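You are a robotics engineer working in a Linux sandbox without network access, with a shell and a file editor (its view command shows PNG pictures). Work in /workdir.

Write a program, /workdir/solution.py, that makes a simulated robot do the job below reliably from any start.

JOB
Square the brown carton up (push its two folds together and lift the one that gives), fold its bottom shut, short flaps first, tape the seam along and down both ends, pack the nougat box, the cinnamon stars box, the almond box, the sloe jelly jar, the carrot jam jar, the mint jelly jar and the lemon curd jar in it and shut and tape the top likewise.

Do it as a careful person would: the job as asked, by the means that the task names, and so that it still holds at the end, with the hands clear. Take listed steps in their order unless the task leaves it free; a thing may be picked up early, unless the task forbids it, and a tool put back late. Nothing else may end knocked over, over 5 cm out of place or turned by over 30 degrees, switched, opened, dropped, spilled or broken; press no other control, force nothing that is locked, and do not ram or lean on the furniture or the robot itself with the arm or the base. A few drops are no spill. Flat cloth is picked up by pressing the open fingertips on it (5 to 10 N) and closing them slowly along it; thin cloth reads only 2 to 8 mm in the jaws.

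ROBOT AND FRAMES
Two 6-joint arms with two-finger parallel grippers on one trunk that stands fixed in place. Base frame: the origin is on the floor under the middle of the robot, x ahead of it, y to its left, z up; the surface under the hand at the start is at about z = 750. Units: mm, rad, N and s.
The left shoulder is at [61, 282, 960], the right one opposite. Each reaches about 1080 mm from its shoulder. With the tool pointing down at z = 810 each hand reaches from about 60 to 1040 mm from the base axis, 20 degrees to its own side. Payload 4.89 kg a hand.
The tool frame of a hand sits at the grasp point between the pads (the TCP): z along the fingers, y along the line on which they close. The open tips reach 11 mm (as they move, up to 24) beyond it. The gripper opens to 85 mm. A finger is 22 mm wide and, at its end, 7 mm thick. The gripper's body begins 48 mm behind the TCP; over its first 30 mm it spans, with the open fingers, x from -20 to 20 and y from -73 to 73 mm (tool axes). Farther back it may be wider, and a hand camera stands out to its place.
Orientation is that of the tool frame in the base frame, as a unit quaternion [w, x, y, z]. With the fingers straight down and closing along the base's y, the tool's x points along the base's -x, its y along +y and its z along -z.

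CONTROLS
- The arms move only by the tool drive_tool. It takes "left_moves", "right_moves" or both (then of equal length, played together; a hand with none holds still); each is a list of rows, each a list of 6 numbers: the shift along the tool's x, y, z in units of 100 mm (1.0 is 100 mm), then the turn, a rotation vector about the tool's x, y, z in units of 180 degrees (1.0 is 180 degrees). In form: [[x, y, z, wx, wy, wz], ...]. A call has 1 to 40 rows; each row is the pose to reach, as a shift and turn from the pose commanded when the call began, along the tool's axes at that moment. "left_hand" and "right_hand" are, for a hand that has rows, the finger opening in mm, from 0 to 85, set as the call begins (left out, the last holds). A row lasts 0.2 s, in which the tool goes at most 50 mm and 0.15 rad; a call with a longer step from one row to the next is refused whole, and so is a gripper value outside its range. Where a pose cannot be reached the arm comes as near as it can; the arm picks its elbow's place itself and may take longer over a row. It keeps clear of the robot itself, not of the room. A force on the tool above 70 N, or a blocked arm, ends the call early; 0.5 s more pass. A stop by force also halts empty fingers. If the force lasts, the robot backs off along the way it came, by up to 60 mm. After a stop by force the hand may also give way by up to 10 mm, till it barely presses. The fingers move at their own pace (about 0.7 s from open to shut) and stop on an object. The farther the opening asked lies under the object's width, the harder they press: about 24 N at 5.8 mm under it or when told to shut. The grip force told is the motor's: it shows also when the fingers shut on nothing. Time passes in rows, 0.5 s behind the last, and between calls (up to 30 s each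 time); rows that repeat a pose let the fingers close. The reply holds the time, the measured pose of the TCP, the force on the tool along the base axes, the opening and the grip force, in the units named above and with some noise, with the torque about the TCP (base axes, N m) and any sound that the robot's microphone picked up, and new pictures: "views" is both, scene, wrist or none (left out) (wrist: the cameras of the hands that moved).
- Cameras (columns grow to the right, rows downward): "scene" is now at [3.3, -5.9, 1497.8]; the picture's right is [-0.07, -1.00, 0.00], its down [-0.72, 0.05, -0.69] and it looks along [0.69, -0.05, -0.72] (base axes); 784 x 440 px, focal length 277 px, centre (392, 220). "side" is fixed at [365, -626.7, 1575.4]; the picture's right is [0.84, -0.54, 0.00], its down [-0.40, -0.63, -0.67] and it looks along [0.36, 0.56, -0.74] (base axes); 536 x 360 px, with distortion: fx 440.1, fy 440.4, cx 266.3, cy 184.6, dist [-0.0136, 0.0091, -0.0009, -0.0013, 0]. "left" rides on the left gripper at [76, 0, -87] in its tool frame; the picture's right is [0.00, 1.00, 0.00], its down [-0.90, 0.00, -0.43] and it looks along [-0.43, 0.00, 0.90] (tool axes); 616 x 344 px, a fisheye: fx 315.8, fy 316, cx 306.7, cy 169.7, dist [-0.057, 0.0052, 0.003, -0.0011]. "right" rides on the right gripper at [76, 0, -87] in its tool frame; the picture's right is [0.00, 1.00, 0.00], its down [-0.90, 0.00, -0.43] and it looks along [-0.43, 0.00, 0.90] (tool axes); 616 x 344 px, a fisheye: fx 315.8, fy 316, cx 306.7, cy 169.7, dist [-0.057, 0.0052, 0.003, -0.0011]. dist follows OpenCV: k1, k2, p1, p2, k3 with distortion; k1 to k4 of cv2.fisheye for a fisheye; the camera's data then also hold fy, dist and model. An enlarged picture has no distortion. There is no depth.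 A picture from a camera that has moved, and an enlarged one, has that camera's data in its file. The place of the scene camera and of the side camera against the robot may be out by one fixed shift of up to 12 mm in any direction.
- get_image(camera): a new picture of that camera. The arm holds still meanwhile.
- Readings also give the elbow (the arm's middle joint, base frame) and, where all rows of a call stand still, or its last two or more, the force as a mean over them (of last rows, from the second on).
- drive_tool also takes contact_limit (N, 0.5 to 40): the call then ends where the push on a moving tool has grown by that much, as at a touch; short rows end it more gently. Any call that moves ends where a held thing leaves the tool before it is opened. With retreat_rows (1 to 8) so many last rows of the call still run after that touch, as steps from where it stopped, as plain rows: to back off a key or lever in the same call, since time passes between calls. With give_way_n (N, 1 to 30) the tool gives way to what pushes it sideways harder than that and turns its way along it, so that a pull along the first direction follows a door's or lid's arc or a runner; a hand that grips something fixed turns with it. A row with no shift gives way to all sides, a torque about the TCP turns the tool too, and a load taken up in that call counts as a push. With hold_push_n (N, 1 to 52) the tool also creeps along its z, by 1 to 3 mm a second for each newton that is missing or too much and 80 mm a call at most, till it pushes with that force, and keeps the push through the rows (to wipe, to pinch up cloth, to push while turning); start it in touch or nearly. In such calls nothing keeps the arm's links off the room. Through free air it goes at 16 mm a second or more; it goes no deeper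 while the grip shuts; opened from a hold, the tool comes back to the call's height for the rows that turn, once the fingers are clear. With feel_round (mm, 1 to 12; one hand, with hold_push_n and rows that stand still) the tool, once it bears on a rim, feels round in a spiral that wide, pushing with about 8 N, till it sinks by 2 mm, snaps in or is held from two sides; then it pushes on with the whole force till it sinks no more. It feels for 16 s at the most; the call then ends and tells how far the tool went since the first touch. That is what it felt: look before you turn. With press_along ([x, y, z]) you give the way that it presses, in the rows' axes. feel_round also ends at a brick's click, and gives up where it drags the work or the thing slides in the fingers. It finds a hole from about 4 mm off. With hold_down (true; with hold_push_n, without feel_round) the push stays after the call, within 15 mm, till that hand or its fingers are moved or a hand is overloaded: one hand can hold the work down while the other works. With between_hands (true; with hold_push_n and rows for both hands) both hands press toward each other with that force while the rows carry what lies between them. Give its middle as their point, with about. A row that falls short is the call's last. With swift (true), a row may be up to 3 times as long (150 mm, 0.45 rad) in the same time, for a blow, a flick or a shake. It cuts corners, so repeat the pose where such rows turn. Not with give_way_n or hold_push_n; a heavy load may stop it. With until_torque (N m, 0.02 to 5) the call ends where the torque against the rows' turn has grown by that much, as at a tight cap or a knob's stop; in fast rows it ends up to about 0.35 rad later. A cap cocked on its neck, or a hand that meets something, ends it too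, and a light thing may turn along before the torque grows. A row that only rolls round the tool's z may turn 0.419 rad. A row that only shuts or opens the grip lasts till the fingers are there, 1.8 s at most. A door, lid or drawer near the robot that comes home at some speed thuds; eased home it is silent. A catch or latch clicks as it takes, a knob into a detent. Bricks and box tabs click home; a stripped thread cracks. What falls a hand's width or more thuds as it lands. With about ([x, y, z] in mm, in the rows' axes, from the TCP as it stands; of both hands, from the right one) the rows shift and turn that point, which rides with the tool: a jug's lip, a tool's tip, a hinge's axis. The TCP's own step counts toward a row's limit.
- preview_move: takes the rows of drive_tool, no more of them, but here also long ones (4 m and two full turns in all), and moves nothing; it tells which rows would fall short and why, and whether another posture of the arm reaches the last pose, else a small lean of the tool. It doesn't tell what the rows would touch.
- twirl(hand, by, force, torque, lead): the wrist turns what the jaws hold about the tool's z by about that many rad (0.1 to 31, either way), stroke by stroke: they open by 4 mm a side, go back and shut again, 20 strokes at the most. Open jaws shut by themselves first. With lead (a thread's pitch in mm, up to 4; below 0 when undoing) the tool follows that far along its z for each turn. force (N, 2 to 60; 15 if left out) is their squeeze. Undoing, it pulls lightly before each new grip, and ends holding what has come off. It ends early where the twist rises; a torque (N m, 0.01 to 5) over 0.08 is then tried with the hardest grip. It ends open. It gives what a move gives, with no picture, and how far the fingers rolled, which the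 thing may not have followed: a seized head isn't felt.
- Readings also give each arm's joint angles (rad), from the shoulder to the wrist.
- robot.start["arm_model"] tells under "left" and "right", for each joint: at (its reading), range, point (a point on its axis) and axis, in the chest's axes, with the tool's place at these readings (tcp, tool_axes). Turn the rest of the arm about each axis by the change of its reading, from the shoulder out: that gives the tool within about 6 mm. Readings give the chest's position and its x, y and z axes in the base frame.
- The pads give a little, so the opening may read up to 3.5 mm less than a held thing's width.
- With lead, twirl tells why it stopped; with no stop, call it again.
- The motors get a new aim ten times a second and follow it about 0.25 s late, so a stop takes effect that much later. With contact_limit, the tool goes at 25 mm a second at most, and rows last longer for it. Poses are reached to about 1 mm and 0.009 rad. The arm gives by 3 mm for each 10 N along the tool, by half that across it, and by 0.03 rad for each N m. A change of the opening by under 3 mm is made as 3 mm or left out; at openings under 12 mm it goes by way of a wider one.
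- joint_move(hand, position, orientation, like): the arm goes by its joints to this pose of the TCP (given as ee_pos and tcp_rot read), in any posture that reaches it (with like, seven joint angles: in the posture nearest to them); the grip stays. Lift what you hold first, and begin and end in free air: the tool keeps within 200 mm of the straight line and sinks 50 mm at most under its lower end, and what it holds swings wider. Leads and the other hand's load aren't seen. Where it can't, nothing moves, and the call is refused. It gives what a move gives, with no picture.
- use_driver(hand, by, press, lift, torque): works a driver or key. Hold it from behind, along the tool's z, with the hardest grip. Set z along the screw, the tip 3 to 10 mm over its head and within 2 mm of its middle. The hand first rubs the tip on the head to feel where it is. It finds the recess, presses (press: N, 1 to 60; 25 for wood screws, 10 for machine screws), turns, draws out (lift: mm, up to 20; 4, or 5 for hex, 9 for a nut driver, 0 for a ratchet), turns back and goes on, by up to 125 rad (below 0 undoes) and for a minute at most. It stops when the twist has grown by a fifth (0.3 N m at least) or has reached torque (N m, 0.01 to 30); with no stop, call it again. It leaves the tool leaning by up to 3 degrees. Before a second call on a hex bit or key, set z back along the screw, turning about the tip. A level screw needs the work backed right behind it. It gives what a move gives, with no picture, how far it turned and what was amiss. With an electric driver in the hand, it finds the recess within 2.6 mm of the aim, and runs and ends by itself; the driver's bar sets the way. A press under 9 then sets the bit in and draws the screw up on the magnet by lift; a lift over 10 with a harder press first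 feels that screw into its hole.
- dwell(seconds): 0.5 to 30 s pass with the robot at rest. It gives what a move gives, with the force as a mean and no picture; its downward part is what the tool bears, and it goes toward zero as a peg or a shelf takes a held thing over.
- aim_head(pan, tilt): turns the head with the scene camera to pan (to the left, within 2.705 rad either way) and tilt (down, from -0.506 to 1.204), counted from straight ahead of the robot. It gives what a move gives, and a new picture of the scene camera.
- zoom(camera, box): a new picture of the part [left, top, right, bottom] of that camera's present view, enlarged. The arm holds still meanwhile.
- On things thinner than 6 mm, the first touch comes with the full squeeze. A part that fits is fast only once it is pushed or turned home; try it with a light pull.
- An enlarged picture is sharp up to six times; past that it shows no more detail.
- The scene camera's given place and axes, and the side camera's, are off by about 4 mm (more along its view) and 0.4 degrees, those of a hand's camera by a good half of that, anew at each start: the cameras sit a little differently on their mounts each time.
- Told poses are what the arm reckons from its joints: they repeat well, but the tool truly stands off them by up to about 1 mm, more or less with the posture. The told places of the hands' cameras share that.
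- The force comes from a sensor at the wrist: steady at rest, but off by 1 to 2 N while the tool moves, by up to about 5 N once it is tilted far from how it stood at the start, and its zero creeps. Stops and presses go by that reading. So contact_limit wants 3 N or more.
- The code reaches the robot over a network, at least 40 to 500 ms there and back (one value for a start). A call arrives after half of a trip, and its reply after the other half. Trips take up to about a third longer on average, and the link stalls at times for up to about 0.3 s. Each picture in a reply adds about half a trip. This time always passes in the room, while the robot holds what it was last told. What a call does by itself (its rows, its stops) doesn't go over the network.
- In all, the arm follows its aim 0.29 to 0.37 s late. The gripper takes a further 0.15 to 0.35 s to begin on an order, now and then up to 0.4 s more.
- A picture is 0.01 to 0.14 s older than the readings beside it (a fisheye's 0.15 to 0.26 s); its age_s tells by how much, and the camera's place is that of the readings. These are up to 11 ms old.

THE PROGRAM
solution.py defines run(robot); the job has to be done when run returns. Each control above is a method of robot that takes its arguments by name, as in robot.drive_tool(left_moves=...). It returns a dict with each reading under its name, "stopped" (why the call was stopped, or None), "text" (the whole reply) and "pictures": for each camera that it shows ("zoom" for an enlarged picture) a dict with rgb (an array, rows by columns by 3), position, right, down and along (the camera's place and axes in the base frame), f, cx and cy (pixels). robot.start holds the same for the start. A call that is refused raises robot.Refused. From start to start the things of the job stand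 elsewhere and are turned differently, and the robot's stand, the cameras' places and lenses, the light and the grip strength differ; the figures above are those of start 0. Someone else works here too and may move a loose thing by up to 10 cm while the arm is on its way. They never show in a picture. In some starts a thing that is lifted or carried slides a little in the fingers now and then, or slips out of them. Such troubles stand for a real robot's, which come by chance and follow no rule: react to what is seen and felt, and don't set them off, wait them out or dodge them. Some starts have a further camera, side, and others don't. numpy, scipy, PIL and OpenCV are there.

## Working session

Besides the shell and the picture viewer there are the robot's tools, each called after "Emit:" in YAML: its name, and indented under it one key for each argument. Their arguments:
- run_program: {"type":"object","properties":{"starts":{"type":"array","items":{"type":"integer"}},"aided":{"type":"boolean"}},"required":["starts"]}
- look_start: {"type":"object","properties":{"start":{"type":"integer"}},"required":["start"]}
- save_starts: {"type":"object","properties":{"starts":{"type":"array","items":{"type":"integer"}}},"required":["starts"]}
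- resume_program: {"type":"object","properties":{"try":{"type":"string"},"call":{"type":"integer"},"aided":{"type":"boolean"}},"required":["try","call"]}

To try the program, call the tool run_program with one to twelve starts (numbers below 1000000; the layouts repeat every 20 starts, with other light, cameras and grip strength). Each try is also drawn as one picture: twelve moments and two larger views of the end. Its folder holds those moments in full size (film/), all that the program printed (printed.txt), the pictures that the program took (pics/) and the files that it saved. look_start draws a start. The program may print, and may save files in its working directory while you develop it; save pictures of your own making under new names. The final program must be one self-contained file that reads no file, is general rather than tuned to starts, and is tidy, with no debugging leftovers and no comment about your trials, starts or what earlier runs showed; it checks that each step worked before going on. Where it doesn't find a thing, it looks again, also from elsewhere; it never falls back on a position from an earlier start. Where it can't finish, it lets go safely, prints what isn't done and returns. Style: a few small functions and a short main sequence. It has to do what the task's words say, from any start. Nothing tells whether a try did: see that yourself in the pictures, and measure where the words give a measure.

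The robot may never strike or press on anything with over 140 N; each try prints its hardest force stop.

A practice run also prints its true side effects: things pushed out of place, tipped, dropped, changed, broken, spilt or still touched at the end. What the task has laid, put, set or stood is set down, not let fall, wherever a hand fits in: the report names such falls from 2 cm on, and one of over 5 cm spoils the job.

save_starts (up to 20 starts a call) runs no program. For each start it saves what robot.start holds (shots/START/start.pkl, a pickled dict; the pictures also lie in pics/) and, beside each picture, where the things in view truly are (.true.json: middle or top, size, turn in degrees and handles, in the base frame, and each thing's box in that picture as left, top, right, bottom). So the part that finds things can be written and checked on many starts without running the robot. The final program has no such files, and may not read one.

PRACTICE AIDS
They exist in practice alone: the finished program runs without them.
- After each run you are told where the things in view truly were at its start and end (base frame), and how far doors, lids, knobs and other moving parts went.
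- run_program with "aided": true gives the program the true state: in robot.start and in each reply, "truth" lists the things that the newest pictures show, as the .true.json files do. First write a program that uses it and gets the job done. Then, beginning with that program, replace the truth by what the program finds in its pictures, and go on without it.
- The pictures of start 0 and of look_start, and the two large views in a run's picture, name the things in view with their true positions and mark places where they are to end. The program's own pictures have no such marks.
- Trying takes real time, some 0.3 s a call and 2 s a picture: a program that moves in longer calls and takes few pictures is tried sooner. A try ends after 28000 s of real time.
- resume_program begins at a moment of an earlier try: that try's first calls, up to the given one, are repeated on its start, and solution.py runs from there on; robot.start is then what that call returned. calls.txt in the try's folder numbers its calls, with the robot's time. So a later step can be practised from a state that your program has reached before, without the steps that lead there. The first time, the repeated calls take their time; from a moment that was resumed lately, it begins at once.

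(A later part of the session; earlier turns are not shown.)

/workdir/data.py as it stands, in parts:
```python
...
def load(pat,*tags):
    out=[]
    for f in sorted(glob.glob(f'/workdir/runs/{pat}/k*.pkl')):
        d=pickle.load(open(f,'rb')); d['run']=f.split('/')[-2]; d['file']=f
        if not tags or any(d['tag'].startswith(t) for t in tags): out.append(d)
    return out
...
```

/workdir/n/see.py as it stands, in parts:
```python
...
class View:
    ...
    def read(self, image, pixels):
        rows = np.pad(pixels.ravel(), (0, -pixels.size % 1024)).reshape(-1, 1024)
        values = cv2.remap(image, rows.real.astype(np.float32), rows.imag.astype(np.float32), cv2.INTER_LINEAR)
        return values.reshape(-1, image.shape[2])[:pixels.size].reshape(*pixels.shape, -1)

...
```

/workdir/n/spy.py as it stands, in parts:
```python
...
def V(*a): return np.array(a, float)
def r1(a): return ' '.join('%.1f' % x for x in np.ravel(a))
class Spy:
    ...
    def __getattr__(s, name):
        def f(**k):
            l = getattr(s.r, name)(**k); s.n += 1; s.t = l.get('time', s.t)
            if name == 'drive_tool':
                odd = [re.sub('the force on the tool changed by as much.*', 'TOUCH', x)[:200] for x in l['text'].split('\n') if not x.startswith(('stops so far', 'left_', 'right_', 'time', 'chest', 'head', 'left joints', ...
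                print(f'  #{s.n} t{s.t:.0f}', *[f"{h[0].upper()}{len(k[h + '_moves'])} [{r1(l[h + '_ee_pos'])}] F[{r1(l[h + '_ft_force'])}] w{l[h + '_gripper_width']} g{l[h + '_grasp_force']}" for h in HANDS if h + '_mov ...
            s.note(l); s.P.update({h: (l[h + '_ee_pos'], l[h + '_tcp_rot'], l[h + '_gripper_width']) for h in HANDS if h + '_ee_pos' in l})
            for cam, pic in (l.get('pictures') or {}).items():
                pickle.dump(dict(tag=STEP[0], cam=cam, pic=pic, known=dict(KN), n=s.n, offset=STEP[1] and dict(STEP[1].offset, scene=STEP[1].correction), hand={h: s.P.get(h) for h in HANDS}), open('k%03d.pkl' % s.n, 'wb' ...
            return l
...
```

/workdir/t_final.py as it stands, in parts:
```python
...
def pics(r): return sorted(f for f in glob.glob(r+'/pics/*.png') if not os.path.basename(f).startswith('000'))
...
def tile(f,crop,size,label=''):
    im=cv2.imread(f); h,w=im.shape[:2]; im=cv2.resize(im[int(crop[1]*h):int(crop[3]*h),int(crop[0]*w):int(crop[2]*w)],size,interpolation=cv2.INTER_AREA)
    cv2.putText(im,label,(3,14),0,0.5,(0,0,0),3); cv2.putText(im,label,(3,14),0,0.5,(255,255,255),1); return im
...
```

View /workdir/v/m.png

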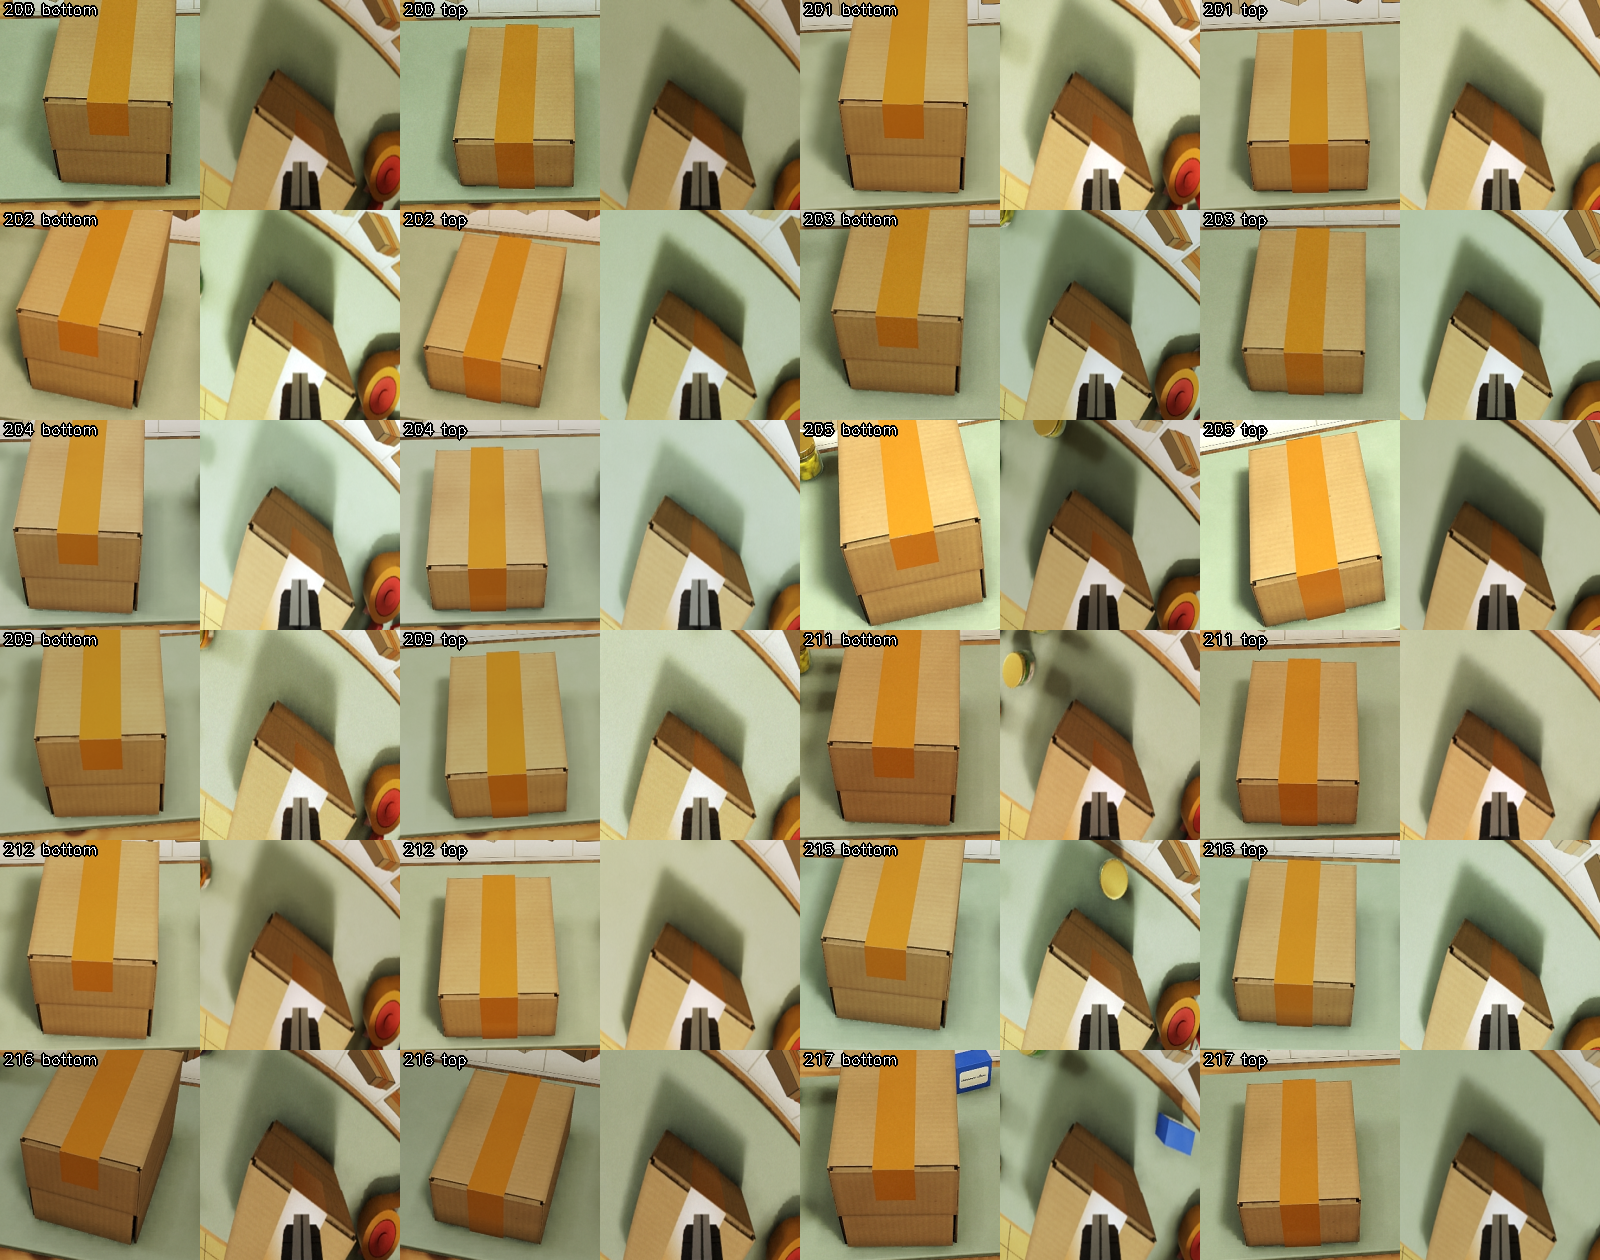

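```bash
cd /workdir && ls runs/046_start205/pics/*.png | xargs -n1 basename | paste -s | cut -c1-700; python3 - <<'E'
import cv2,numpy as np,glob
from t_final import *
F=[f for s in (202,205) for f in [p for p in pics(f'runs/046_start{s}') if 73<=int(os.path.basename(p)[:3])<=108 and 'zoom' in p][:3]]
print(F)
cv2.imwrite('v/m.png',np.vstack([np.hstack([tile(f,(.2,0,.8,1),(500,470),f[-22:]) for f in F[i:i+3]]) for i in (0,3)]))
E
```

```text
000_left.png	000_right.png	000_scene.png	000_side.png	002_zoom.png	003_zoom.png	007_left.png	009_right.png	013_left.png	015_right.png	018_zoom.png	019_zoom.png	020_zoom.png	022_zoom.png	029_zoom.png	030_zoom.png	043_zoom.png	044_zoom.png	048_zoom.png	056_zoom.png	057_zoom.png	058_zoom.png	062_right.png	070_right.png	071_zoom.png	099_zoom.png	100_zoom.png	106_zoom.png	107_zoom.png	110_right.png	118_right.png	119_zoom.png	144_zoom.png	145_zoom.png	148_left.png	150_zoom.png	165_zoom.png	166_zoom.png	170_zoom.png	173_right.png	176_zoom.png	185_right.png	189_zoom.png	198_right.png	201_zoom.png	211_left.png	214_zoom.png	223_left.png	226_zoom.png	235_left.png	238_zoom.png	247_left.png	250_zoom.png	
['runs/046_start202/pics/073_zoom.png', 'runs/046_start202/pics/100_zoom.png', 'runs/046_start202/pics/101_zoom.png', 'runs/046_start205/pics/099_zoom.png', 'runs/046_start205/pics/100_zoom.png', 'runs/046_start205/pics/106_zoom.png']
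```

View /workdir/v/m.png

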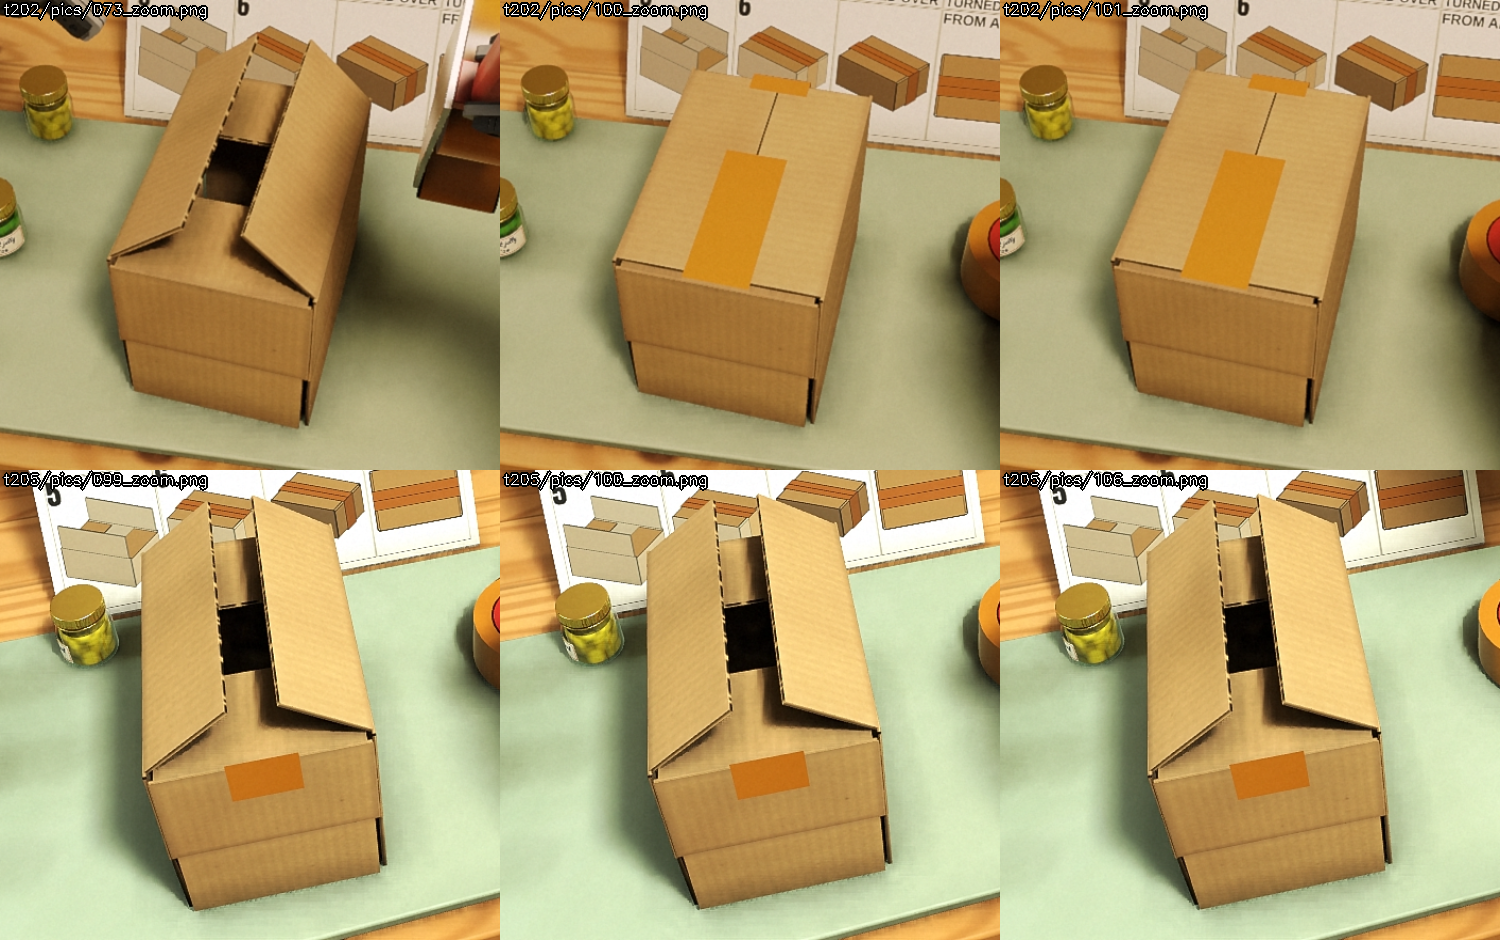

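```bash
cd /workdir && python3 - <<'E'
import cv2,numpy as np,glob
from t_final import *
T=[]
for r in sorted(glob.glob('runs/046_start*')):
    P=pics(r); k=[os.path.basename(p)[4:-4] for p in P]
    for i in range(1,len(P)-1):
        if k[i]==k[i-1]=='right' and k[i+1]=='zoom':
            j=json.load(open(P[i][:-3]+'json'))
            if j['position'][2]>1000 or abs(j['along'][2])<0.8: T.append(tile(P[i],(0,0,1,1),(308,172),r[-3:]+' '+os.path.basename(P[i])[:3]))
print(len(T))
while len(T)%5: T.append(T[0]*0)
cv2.imwrite('v/m.png',np.vstack([np.hstack(T[i:i+5]) for i in range(0,len(T),5)]))
E
```

```text
27
```

View /workdir/v/m.png

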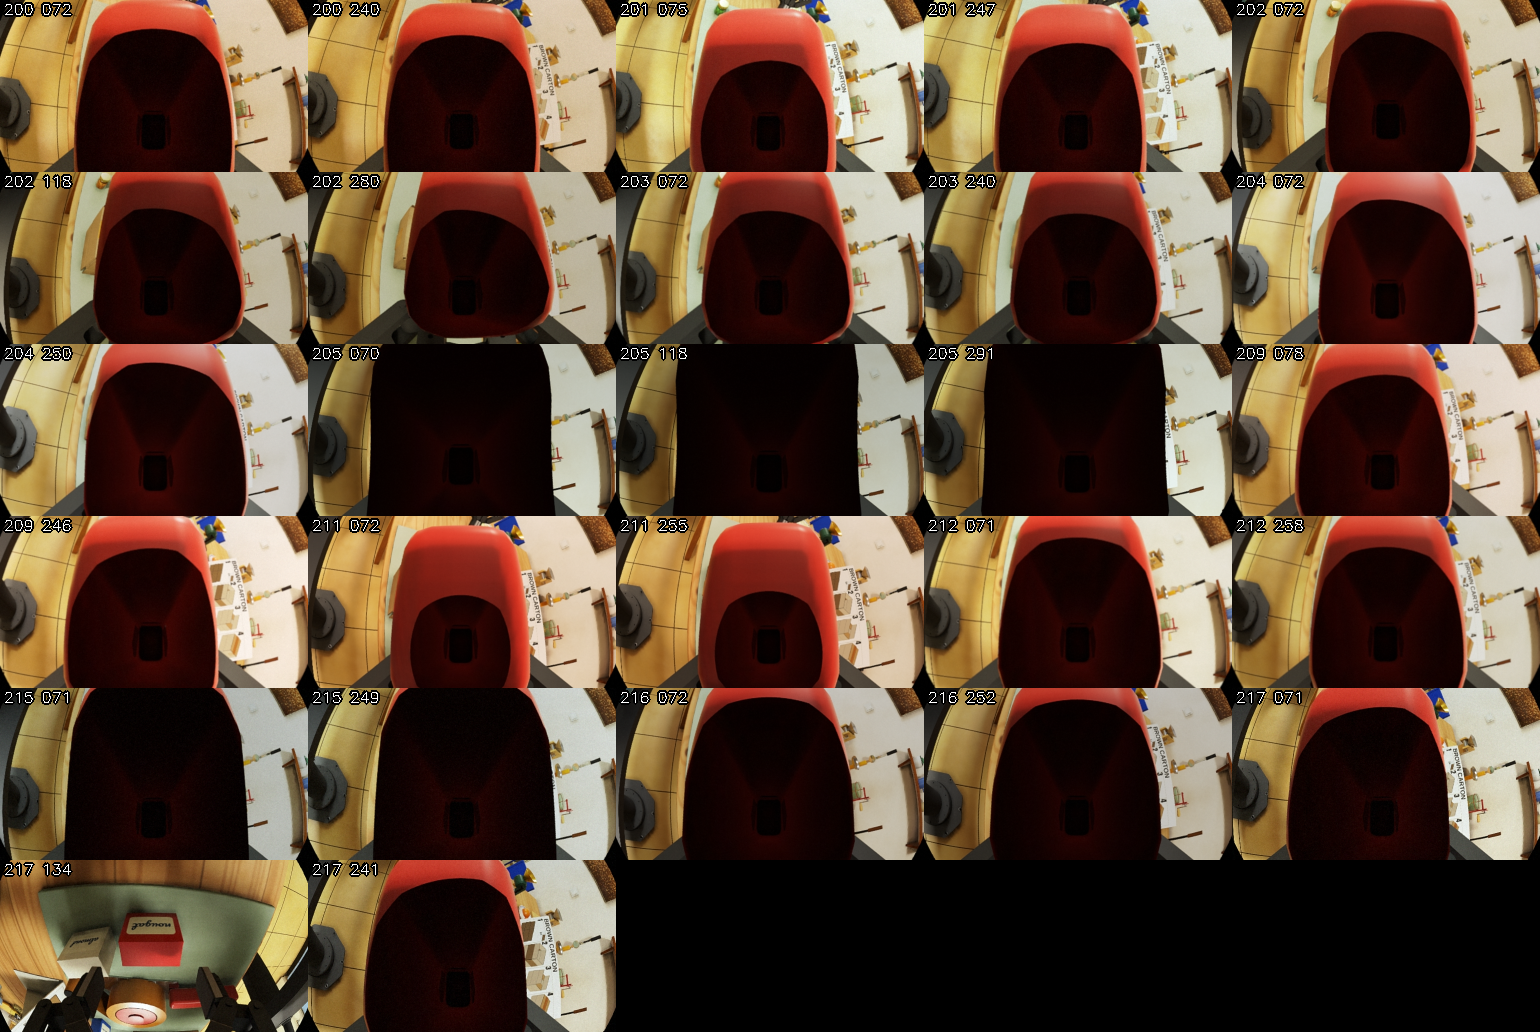

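```bash
cd /workdir && grep -n -A42 '== tape the bottom' runs/045_start106/log.txt | head -48 | cut -c1-190; python3 - <<'E'
import pickle,glob
d=pickle.load(open(sorted(glob.glob('/workdir/runs/045_start106/k*.pkl'))[20],'rb')); print(d['known']['red tape gun'])
E
```

```text
63:== tape the bottom #46 t107 w641
64-   carton False bottom up (45, 88, 50, 88) [609.5 42.9 -4.4 89.9] err [-0.8 -0.4 -0.4 0.0] q30/39 | lb87 fb44 Kb50 rb87
65-  #48 t114 R14 [666.4 -203.7 944.9] F[-0.5 0.0 0.6] w44.8 g0.0 
66-   refit tape g wrist q60 [696.6 -192.7 815.0] err [-0.3 0.2 y-0.1]
67-  #51 t117 R7 [607.2 -223.8 847.0] F[1.2 -2.6 -0.2] w44.8 g0.0 
68-  #52 t120 R2 [607.0 -223.5 792.4] F[0.9 -2.6 -0.1] w44.8 g0.0 
69-  #53 t122 R3 [607.0 -223.5 792.4] F[0.3 -2.9 1.2] w22.0 g39.9 
70-  #54 t126 R18 [473.4 -118.1 1166.7] F[1.5 -4.1 -7.0] w22.0 g39.5 
71-   #54 ~ red tape gun [659.0, -204.0, 791.0] -> [521.0, -115.0, 1134.0] yaw 2.0 tilt 93
72-   gun straight True 2.0 93
73-   carton True bottom up (45, 88, 50, 88) [609.6 43.0 -4.2 89.2] err [-0.7 -0.3 -0.2 -0.7] q39/31 | lb87 fb44 Kb49 rb87
74-  #58 t133 L19 [538.3 47.9 954.7] F[0.4 -2.6 8.1] w57.2 g0.8 
75-  #59 t134 L2 [538.1 47.5 953.7] F[-0.5 -2.5 14.7] w57.6 g3.3 
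76-  #60 t135 L2 [538.1 47.6 953.5] F[-0.5 -2.3 18.7] w58.0 g4.8 
77-  #61 t139 R12 [794.7 28.0 1074.1] F[0.2 -1.9 -6.1] w22.0 g39.4 
78-   #61 ~ red tape gun [521.0, -115.0, 1134.0] -> [807.0, 34.0, 1017.0] yaw 145.0 tilt 94
79-  #62 t140 R4 [775.2 29.4 1076.2] F[7.9 -1.7 -6.2] w22.0 g39.5 
80-   #62 ~ red tape gun [807.0, 34.0, 1017.0] -> [789.0, 35.0, 1020.0] yaw 129.0 tilt 94
81-  #63 t142 R4 [776.0 29.0 1118.0] F[5.8 -2.8 -7.5] w22.0 g39.9 ['heard: rip']
82-   #63 ~ red tape gun [789.0, 35.0, 1020.0] -> [790.0, 34.0, 1062.0] yaw 135.0 tilt 93
83-  #64 t144 R7 [647.3 38.7 1137.1] F[1.4 -3.1 -6.0] w22.0 g39.8 
84-   #64 ~ red tape gun [790.0, 34.0, 1062.0] -> [688.0, 42.0, 1096.0] yaw 3.0 tilt 93
85-  #65 t145 R3 [648.6 38.7 1130.9] F[3.9 -3.2 0.7] w22.0 g39.5 ['heard: rip']
86-   #65 ~ red tape gun [688.0, 42.0, 1096.0] -> [691.0, 42.0, 1092.0] yaw 3.0 tilt 93
87-  #66 t147 R5 [576.4 43.8 1132.4] F[2.4 -3.1 3.1] w22.0 g40.0 
88-   #66 ~ red tape gun [691.0, 42.0, 1092.0] -> [619.0, 47.0, 1093.0] yaw 3.0 tilt 93
89-  #67 t148 L1 [513.3 60.2 979.0] F[-0.1 -2.2 -2.7] w62.0 g0.1 
90-  #68 t152 L12 [686.1 125.4 989.1] F[0.7 -1.3 -0.7] w0.0 g28.9 
91-  #69 t154 L8 [691.4 69.8 956.5] F[-0.4 -1.5 9.7] w0.0 g30.0 ['heard: snap, rip']
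92-  #70 t155 L2 [691.4 70.0 956.2] F[-2.3 -1.6 19.9] w0.0 g29.6 
93-  #71 t159 R16 [344.1 61.7 1065.4] F[1.6 -3.8 -6.2] w22.0 g39.8 ['heard: rip, rip']
94-   #71 ~ red tape gun [619.0, 47.0, 1093.0] -> [399.0, 64.0, 1047.0] yaw 0.0 tilt 92
95-  #72 t160 R3 [355.4 60.4 1065.6] F[-5.6 -2.9 -5.9] w22.0 g39.6 
96-   #72 ~ red tape gun [399.0, 64.0, 1047.0] -> [410.0, 63.0, 1046.0] yaw 0.0 tilt 92
97-  #73 t163 R10 [402.1 57.2 1056.3] F[-6.3 -3.0 -7.1] w22.0 g39.9 ['heard: snap']
98-   #73 ~ red tape gun [410.0, 63.0, 1046.0] -> [448.0, 59.0, 1021.0] yaw 1.0 tilt 93
99-  #74 t164 R2 [374.0 59.2 1066.2] F[1.5 -3.6 -6.7] w22.0 g39.7 
100-   #74 ~ red tape gun [448.0, 59.0, 1021.0] -> [422.0, 61.0, 1033.0] yaw 0.0 tilt 92
101-  #75 t167 L8 [631.3 259.9 1098.1] F[0.3 -2.1 -1.2] w0.0 g29.5 R8 [384.1 -60.5 1111.3] F[1.3 -3.1 -6.5] w22.0 g39.7 
102-   #75 ~ red tape gun [422.0, 61.0, 1033.0] -> [431.0, -58.0, 1078.0] yaw 1.0 tilt 93
103-  #76 t173 R25 [607.4 -223.2 794.7] F[0.6 -3.9 6.8] w22.0 g39.9 
104-   #76 ~ red tape gun [431.0, -58.0, 1078.0] -> [661.0, -203.0, 791.0] yaw 2.0 tilt 0
105-  #77 t175 R3 [607.4 -223.2 794.7] F[0.9 -3.0 -0.2] w44.4 g0.0 
--
296:== tape the bottom #231 t499 w2773
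297-   carton False upright (45, 88, 50, 88) [607.5 44.9 -1.4 90.0] err [-0.8 0.4 -0.4 -0.0] q33/44 | lb90 fb90 Kb90 lt87 Kt49 rb90 rt87 ft44
298-  #233 t505 R14 [670.3 -204.1 944.9] F[0.3 0.2 -0.1] w44.4 g0.1 
299-   refit tape g wrist q57 [704.1 -193.5 815.0] err [0.1 0.1 y-0.1]
{'name': 'red tape gun', 'centre': [521.0, -115.0, 1134.0], 'size': [307.0, 125.0, 58.0], 'yaw': 2.0, 'tilt': 93, 'foot_top_z': [973.0, 1294.0], 'handles': [[450.0, -116.0, 1197.0]]}
```

```bash
cd /workdir && python3 - <<'E'
s=open('n/spy.py').read()
s=s.replace("""F[{r1(l[h + '_ft_force'])}] w""","""F[{r1(l[h + '_ft_force'])}] T[{r1(100 * V(*l[h + '_ft_torque']))}] w""")
open('n/spy.py','w').write(s)
open('n/cut.py','w').write('''
STEPS = STEPS[:6]
''')
E
./mk.sh lib.py see.py eyes.py open.py shut.py pack.py main.py spy.py cut.py
```

```text
(no output)
```

Emit:
run_program:
  starts: [202,205,106]
  aided: true

```text
start 202: the program ran to its end; ended at 189 s after 84 calls; force stops 0; side effects: none; picture: runs/047_start202/film.png
truly, at the start (base frame, mm): brown carton middle [555.0, 187.0, 764.0], turned -90.0 degrees; nougat box middle [518.0, -278.0, 792.0], turned 93.0 degrees; brown carton inside top [513.0, 187.0, 838.0], turned -90.0 degrees; cinnamon stars box middle [722.0, -316.0, 792.0], turned 164.0 degrees; almond box middle [582.0, -311.0, 792.0], turned 52.0 degrees; sloe jelly jar middle [634.0, 432.0, 794.0], turned -26.0 degrees; carrot jam jar middle [461.0, 399.0, 794.0], turned 116.0 degrees; mint jelly jar middle [572.0, 333.0, 794.0], turned -60.0 degrees; lemon curd jar middle [726.0, 327.0, 794.0], turned 147.0 degrees; red tape gun middle [559.0, -154.0, 791.0], turned 3.0 degrees; brown carton back top flap middle [640.0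, 42.0, 773.0], turned to 0.0 degrees (shut 90.0, open 0.0); brown carton back wall middle [555.0, 42.0, 773.0], turned to 178.0 degrees (shut 90.0, open 0.0); carton leaflet middle [856.0, 49.0, 883.0], turned -90.0 degrees; parcel work board middle [565.0, 70.0, 756.0], turned -90.0 degrees; brown carton back bottom flap middle [470.0, 43.0, 773.0], turned to 0.0 degrees (shut 90.0, open 0.0); brown carton front top flap middle [640.0, 187.0, 764.0], turned to -0.0 degrees (shut 90.0, open 0.0)
truly, at the end (base frame, mm): brown carton middle [528.0, 18.0, 883.0], turned -6.0 degrees; nougat box middle [518.0, -278.0, 792.0], turned 93.0 degrees; brown carton inside top [536.0, 92.0, 926.0], turned -6.0 degrees; cinnamon stars box middle [722.0, -316.0, 792.0], turned 164.0 degrees; almond box middle [582.0, -311.0, 792.0], turned 52.0 degrees; sloe jelly jar middle [634.0, 432.0, 794.0], turned -26.0 degrees; carrot jam jar middle [461.0, 399.0, 794.0], turned 116.0 degrees; mint jelly jar middle [572.0, 333.0, 794.0], turned -60.0 degrees; lemon curd jar middle [726.0, 327.0, 794.0], turned 147.0 degrees; red tape gun middle [560.0, -154.0, 791.0], turned 2.0 degrees; brown carton front bottom flap middle [532.0, 55.0, 931.0], turned to 90.3 degrees (shut 90.0, open 0.0); brown carton front top flap middle [528.0, 18.0, 798.0], turned to 0.2 degrees (shut 90.0, open 0.0); brown carton left bottom flap middle [467.0, 100.0, 928.0], turned to 90.0 degrees (shut 90.0, open 0.0); brown carton right bottom flap middle [606.0, 84.0, 928.0], turned to 90.0 degrees (shut 90.0, open 0.0); brown carton left wall middle [430.0, 104.0, 883.0], turned to 89.9 degrees (shut 90.0, open 0.0); brown carton right wall middle [642.0, 80.0, 883.0], turned to 89.9 degrees (shut 90.0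, open 0.0)
truly, parts that move: brown carton back top flap turns from 90 (shut) to 0 (open) degrees: 0 at the start, 0 to 0 on the way, 0 at the end; brown carton back wall turns from 90 (shut) to 0 (open) degrees: 178 at the start, 85.2 to 178 on the way, 90.1 at the end; brown carton back bottom flap turns from 90 (shut) to 0 (open) degrees: 0 at the start, -0.5 to 90.6 on the way, 90.3 at the end; brown carton front top flap turns from 90 (shut) to 0 (open) degrees: -0 at the start, -0 to 0.2 on the way, 0.2 at the end; brown carton left wall turns from 90 (shut) to 0 (open) degrees: 2 at the start, 2 to 94.8 on the way, 89.9 at the end; brown carton left bottom flap turns from 90 (shut) to 0 (open) degrees: 0 at the start, -0.9 to 98.1 on the way, 90 at the end; brown carton left top flap turns from 90 (shut) to 0 (open) degrees: 0 at the start, 0 to 0 on the way, 0 at the end; brown carton front bottom flap turns from 90 (shut) to 0 (open) degrees: -0 at the start, -0.1 to 90.3 on the way, 90.3 at the end

start 205: the program ran to its end; ended at 180 s after 83 calls; force stops 0; side effects: none; picture: runs/047_start205/film.png
truly, at the start (base frame, mm): nougat box middle [522.0, -408.0, 792.0], turned -81.0 degrees; brown carton inside top [513.0, 87.0, 838.0], turned -90.0 degrees; cinnamon stars box middle [636.0, -403.0, 792.0], turned 94.0 degrees; almond box middle [719.0, -380.0, 792.0], turned -90.0 degrees; sloe jelly jar middle [686.0, 287.0, 794.0], turned 40.0 degrees; carrot jam jar middle [510.0, 288.0, 794.0], turned -151.0 degrees; mint jelly jar middle [600.0, 263.0, 794.0], turned 149.0 degrees; lemon curd jar middle [711.0, 150.0, 794.0], turned -177.0 degrees; red tape gun middle [558.0, -254.0, 791.0], turned 3.0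 degrees; brown carton back top flap middle [640.0, -58.0, 773.0], turned to 0.0 degrees (shut 90.0, open 0.0); brown carton back wall middle [555.0, -58.0, 773.0], turned to 178.0 degrees (shut 90.0, open 0.0); parcel work board middle [565.0, -30.0, 756.0], turned -90.0 degrees; brown carton back bottom flap middle [470.0, -57.0, 773.0], turned to 0.0 degrees (shut 90.0, open 0.0); carton leaflet middle [855.0, -30.0, 883.0], turned -90.0 degrees; brown carton left bottom flap middle [474.0, 120.0, 770.0], turned to 0.0 degrees (shut 90.0, open 0.0); brown carton left wall middle [555.0, 120.0, 770.0], turned to 2.0 degrees (shut 90.0, open 0.0)
truly, at the end (base frame, mm): brown carton middle [528.0, -74.0, 883.0], turned -3.0 degrees; nougat box middle [522.0, -408.0, 792.0], turned -81.0 degrees; brown carton inside top [531.0, 0.0, 926.0], turned -3.0 degrees; cinnamon stars box middle [636.0, -403.0, 792.0], turned 94.0 degrees; almond box middle [719.0, -380.0, 792.0], turned -90.0 degrees; sloe jelly jar middle [686.0, 287.0, 794.0], turned 40.0 degrees; carrot jam jar middle [510.0, 288.0, 794.0], turned -151.0 degrees; mint jelly jar middle [600.0, 263.0, 794.0], turned 149.0 degrees; lemon curd jar middle [711.0, 150.0, 794.0], turned -177.0 degrees; red tape gun middle [560.0, -253.0, 791.0], turned 3.0 degrees; brown carton front bottom flap middle [529.0, -37.0, 931.0], turned to 90.3 degrees (shut 90.0, open 0.0); brown carton front top flap middle [528.0, -74.0, 798.0], turned to 0.4 degrees (shut 90.0, open 0.0); brown carton left bottom flap middle [461.0, 4.0, 928.0], turned to 90.0 degrees (shut 90.0, open 0.0); brown carton right bottom flap middle [601.0, -3.0, 928.0], turned to 90.0 degrees (shut 90.0, open 0.0); brown carton left wall middle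 [424.0, 6.0, 883.0], turned to 89.9 degrees (shut 90.0, open 0.0); brown carton right wall middle [638.0, -5.0, 883.0], turned to 89.9 degrees (shut 90.0, open 0.0)
truly, parts that move: brown carton back top flap turns from 90 (shut) to 0 (open) degrees: 0 at the start, 0 to 0 on the way, 0 at the end; brown carton back wall turns from 90 (shut) to 0 (open) degrees: 178 at the start, 85.3 to 178 on the way, 90.1 at the end; brown carton back bottom flap turns from 90 (shut) to 0 (open) degrees: 0 at the start, -1.5 to 90.5 on the way, 90.3 at the end; brown carton left bottom flap turns from 90 (shut) to 0 (open) degrees: 0 at the start, -2.4 to 97.9 on the way, 90 at the end; brown carton left wall turns from 90 (shut) to 0 (open) degrees: 2 at the start, 2 to 94.7 on the way, 89.9 at the end; brown carton left top flap turns from 90 (shut) to 0 (open) degrees: 0 at the start, 0 to 0 on the way, 0 at the end; brown carton right bottom flap turns from 90 (shut) to 0 (open) degrees: -0 at the start, -0 to 97.8 on the way, 90 at the end; brown carton front bottom flap turns from 90 (shut) to 0 (open) degrees: -0 at the start, -1.5 to 90.3 on the way, 90.3 at the end

start 106: the program ran to its end; ended at 186 s after 86 calls; force stops 0; side effects: none; picture: runs/047_start106/film.png
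truly, at the start (base frame, mm): brown carton middle [655.0, 137.0, 764.0], turned -90.0 degrees; nougat box middle [641.0, -360.0, 792.0], turned 74.0 degrees; brown carton inside top [613.0, 137.0, 838.0], turned -90.0 degrees; cinnamon stars box middle [753.0, -330.0, 792.0], turned -90.0 degrees; almond box middle [819.0, -330.0, 792.0], turned -90.0 degrees; sloe jelly jar middle [739.0, 357.0, 794.0], turned -80.0 degrees; carrot jam jar middle [618.0, 372.0, 794.0], turned 31.0 degrees; mint jelly jar middle [829.0, 328.0, 794.0], turned -174.0 degrees; lemon curd jar middle [566.0, 293.0, 794.0], turned 86.0 degrees; brown carton left bottom flap middle [574.0, 170.0, 770.0], turned to 0.0 degrees (shut 90.0, open 0.0); red tape gun middle [659.0, -204.0, 791.0], turned 3.0 degrees; brown carton left wall middle [655.0, 170.0, 770.0], turned to 2.0 degrees (shut 90.0, open 0.0); brown carton front bottom flap middle [570.0, 137.0, 764.0], turned to -0.0 degrees (shut 90.0, open 0.0); brown carton back bottom flap middle [570.0, -7.0, 773.0], turned to 0.0 degrees (shut 90.0, open 0.0); brown carton back wall middle [655.0, -7.0, 773.0], turned to 178.0 degrees (shut 90.0, open 0.0); brown carton left top flap middle [736.0, 170.0, 770.0], turned to 0.0 degrees (shut 90.0, open 0.0)
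truly, at the end (base frame, mm): brown carton middle [601.0, -30.0, 883.0], turned -4.0 degrees; nougat box middle [641.0, -360.0, 792.0], turned 74.0 degrees; brown carton inside top [606.0, 44.0, 926.0], turned -4.0 degrees; cinnamon stars box middle [753.0, -330.0, 792.0], turned -90.0 degrees; almond box middle [819.0, -330.0, 792.0], turned -90.0 degrees; sloe jelly jar middle [739.0, 357.0, 794.0], turned -80.0 degrees; carrot jam jar middle [618.0, 372.0, 794.0], turned 31.0 degrees; mint jelly jar middle [829.0, 328.0, 794.0], turned -174.0 degrees; lemon curd jar middle [566.0, 293.0, 794.0], turned 86.0 degrees; red tape gun middle [660.0, -204.0, 791.0], turned 3.0 degrees; brown carton front bottom flap middle [604.0, 7.0, 931.0], turned to 90.3 degrees (shut 90.0, open 0.0); brown carton front top flap middle [601.0, -30.0, 798.0], turned to 0.3 degrees (shut 90.0, open 0.0); brown carton right bottom flap middle [676.0, 40.0, 928.0], turned to 90.0 degrees (shut 90.0, open 0.0); brown carton left bottom flap middle [536.0, 48.0, 928.0], turned to 90.0 degrees (shut 90.0, open 0.0); brown carton right wall middle [713.0, 37.0, 883.0], turned to 89.9 degrees (shut 90.0, open 0.0); brown carton left wall middle [499.0, 51.0, 883.0], turned to 89.9 degrees (shut 90.0, open 0.0)
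truly, parts that move: brown carton left bottom flap turns from 90 (shut) to 0 (open) degrees: 0 at the start, -1.9 to 99.2 on the way, 90 at the end; brown carton left wall turns from 90 (shut) to 0 (open) degrees: 2 at the start, 2 to 95.1 on the way, 89.9 at the end; brown carton front bottom flap turns from 90 (shut) to 0 (open) degrees: -0 at the start, -1.3 to 90.3 on the way, 90.3 at the end; brown carton back bottom flap turns from 90 (shut) to 0 (open) degrees: 0 at the start, -1.4 to 90.6 on the way, 90.3 at the end; brown carton back wall turns from 90 (shut) to 0 (open) degrees: 178 at the start, 84.9 to 178 on the way, 90.1 at the end; brown carton left top flap turns from 90 (shut) to 0 (open) degrees: 0 at the start, 0 to 0 on the way, 0 at the end; brown carton back top flap turns from 90 (shut) to 0 (open) degrees: 0 at the start, 0 to 0 on the way, 0 at the end; brown carton right bottom flap turns from 90 (shut) to 0 (open) degrees: -0 at the start, -0 to 100.5 on the way, 90 at the end
```

```bash
cd /workdir && ./mk.sh lib.py see.py eyes.py open.py shut.py pack.py main.py; python3 - <<'E'
import glob,re
for f in sorted(glob.glob('runs/0[34]*_start*/log.txt')):
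    if int(f[5:8])<36: continue
    L=open(f).read().split('\n'); out=[]
    for i,l in enumerate(L):
        if 'gun straight' in l:
            seg=[]
            for m in L[i+1:]:
                if 'gun straight' in m or m.startswith('=='): break
                seg.append(m)
            t=[int(x) for m in seg for x in re.findall(r'red tape gun.*tilt (\d+)',m) if int(x)>45]
            tp=[m.split()[2] for m in seg if 'taped min' in m]
            snap=[m.split()[0] for m in seg if 'snap' in m]
            out.append(f"{l.split()[2][0]}{l.split()[4]}({min(t,default=0)}-{max(t,default=0)}) {tp[:1]} s{len(snap)}")
    print(f[5:-8],*out,sep='  ')
E
```

```text
036_start40
036_start41
036_start49
036_start56
036_start58
036_start62
036_start63
036_start65
036_start71
036_start75
036_start77
036_start79
037_start40  T90(80-90) [] s1
037_start42  T91(90-91) [] s2  T90(90-91) [] s1
037_start45
037_start52  T90(90-91) [] s1
037_start53  T90(90-91) [] s1  T91(90-91) [] s1
037_start56  T90(90-90) [] s1  T90(90-90) [] s1
037_start57  T91(90-91) [] s1  T90(90-91) [] s1
037_start58  T91(90-91) [] s1  T90(90-91) [] s1
037_start63  T91(90-92) [] s1
037_start71  T91(90-91) [] s1
037_start75  T91(90-92) [] s1  T92(90-93) [] s1
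037_start79  T90(90-91) [] s1
039_start40
039_start42  T90(90-90) ['0.69'] s1  T91(90-91) ['0.59'] s1
039_start45  T90(90-91) ['0.69'] s1  T90(90-91) [] s1
039_start49  T90(90-90) ['0.73'] s1  T90(90-91) [] s1  T90(90-91) ['0.70'] s2
039_start52  T90(90-90) ['0.64'] s1  T92(91-92) ['0.63'] s1
039_start56  T91(90-91) ['0.61'] s1  T90(90-90) ['0.55'] s3
039_start57  T91(90-91) ['0.70'] s1
039_start61  T90(90-90) ['0.73'] s1  T90(90-90) ['0.74'] s1
039_start65  T91(90-91) ['0.70'] s1  T91(90-91) ['0.59'] s1
039_start71  T91(90-91) ['0.68'] s1  T90(90-91) ['0.67'] s3
039_start75  T90(88-91) ['0.66'] s1  T91(86-92) ['0.55'] s2
039_start85  T91(90-91) ['0.70'] s1  T90(90-91) ['0.59'] s1
043_start100
043_start20
043_start22
043_start40
043_start42
043_start45
043_start57
043_start60
043_start62
043_start71
043_start80
043_start82
044_start23
044_start29
044_start36
044_start44
044_start50
044_start73
045_start103  T90(90-90) ['0.63'] s1  T90(90-90) [] s2  T90(89-90) ['0.53'] s2
045_start104  T90(90-90) ['0.66'] s1  T90(90-90) ['0.65'] s1
045_start106  T93(91-94) ['-0.01'] s2  T91(90-91) ['0.73'] s1  T91(90-91) ['0.71'] s2
045_start107  T91(90-91) ['0.72'] s1  T91(90-91) ['0.70'] s1
045_start108  T90(89-90) ['0.65'] s1  T90(90-90) ['0.65'] s1
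045_start110  T90(90-90) ['0.74'] s1  T90(89-90) ['0.73'] s1
045_start111  T90(89-90) ['0.69'] s1  T90(90-91) ['0.64'] s1
045_start113  T91(90-90) ['0.64'] s1  T90(90-91) ['0.65'] s3
045_start114  T90(90-90) ['0.60'] s1  T90(89-90) ['0.57'] s3
045_start117  T90(90-90) ['0.68'] s1  T90(90-90) ['0.64'] s1
045_start118  T90(90-90) ['0.67'] s1  T90(90-91) ['0.61'] s1
045_start119  T90(89-90) ['0.66'] s1  T90(89-90) ['0.54'] s2
047_start106  T91(90-91) ['0.74'] s1
047_start202  T90(90-90) ['0.70'] s1
047_start205  T91(90-91) ['0.72'] s1
```

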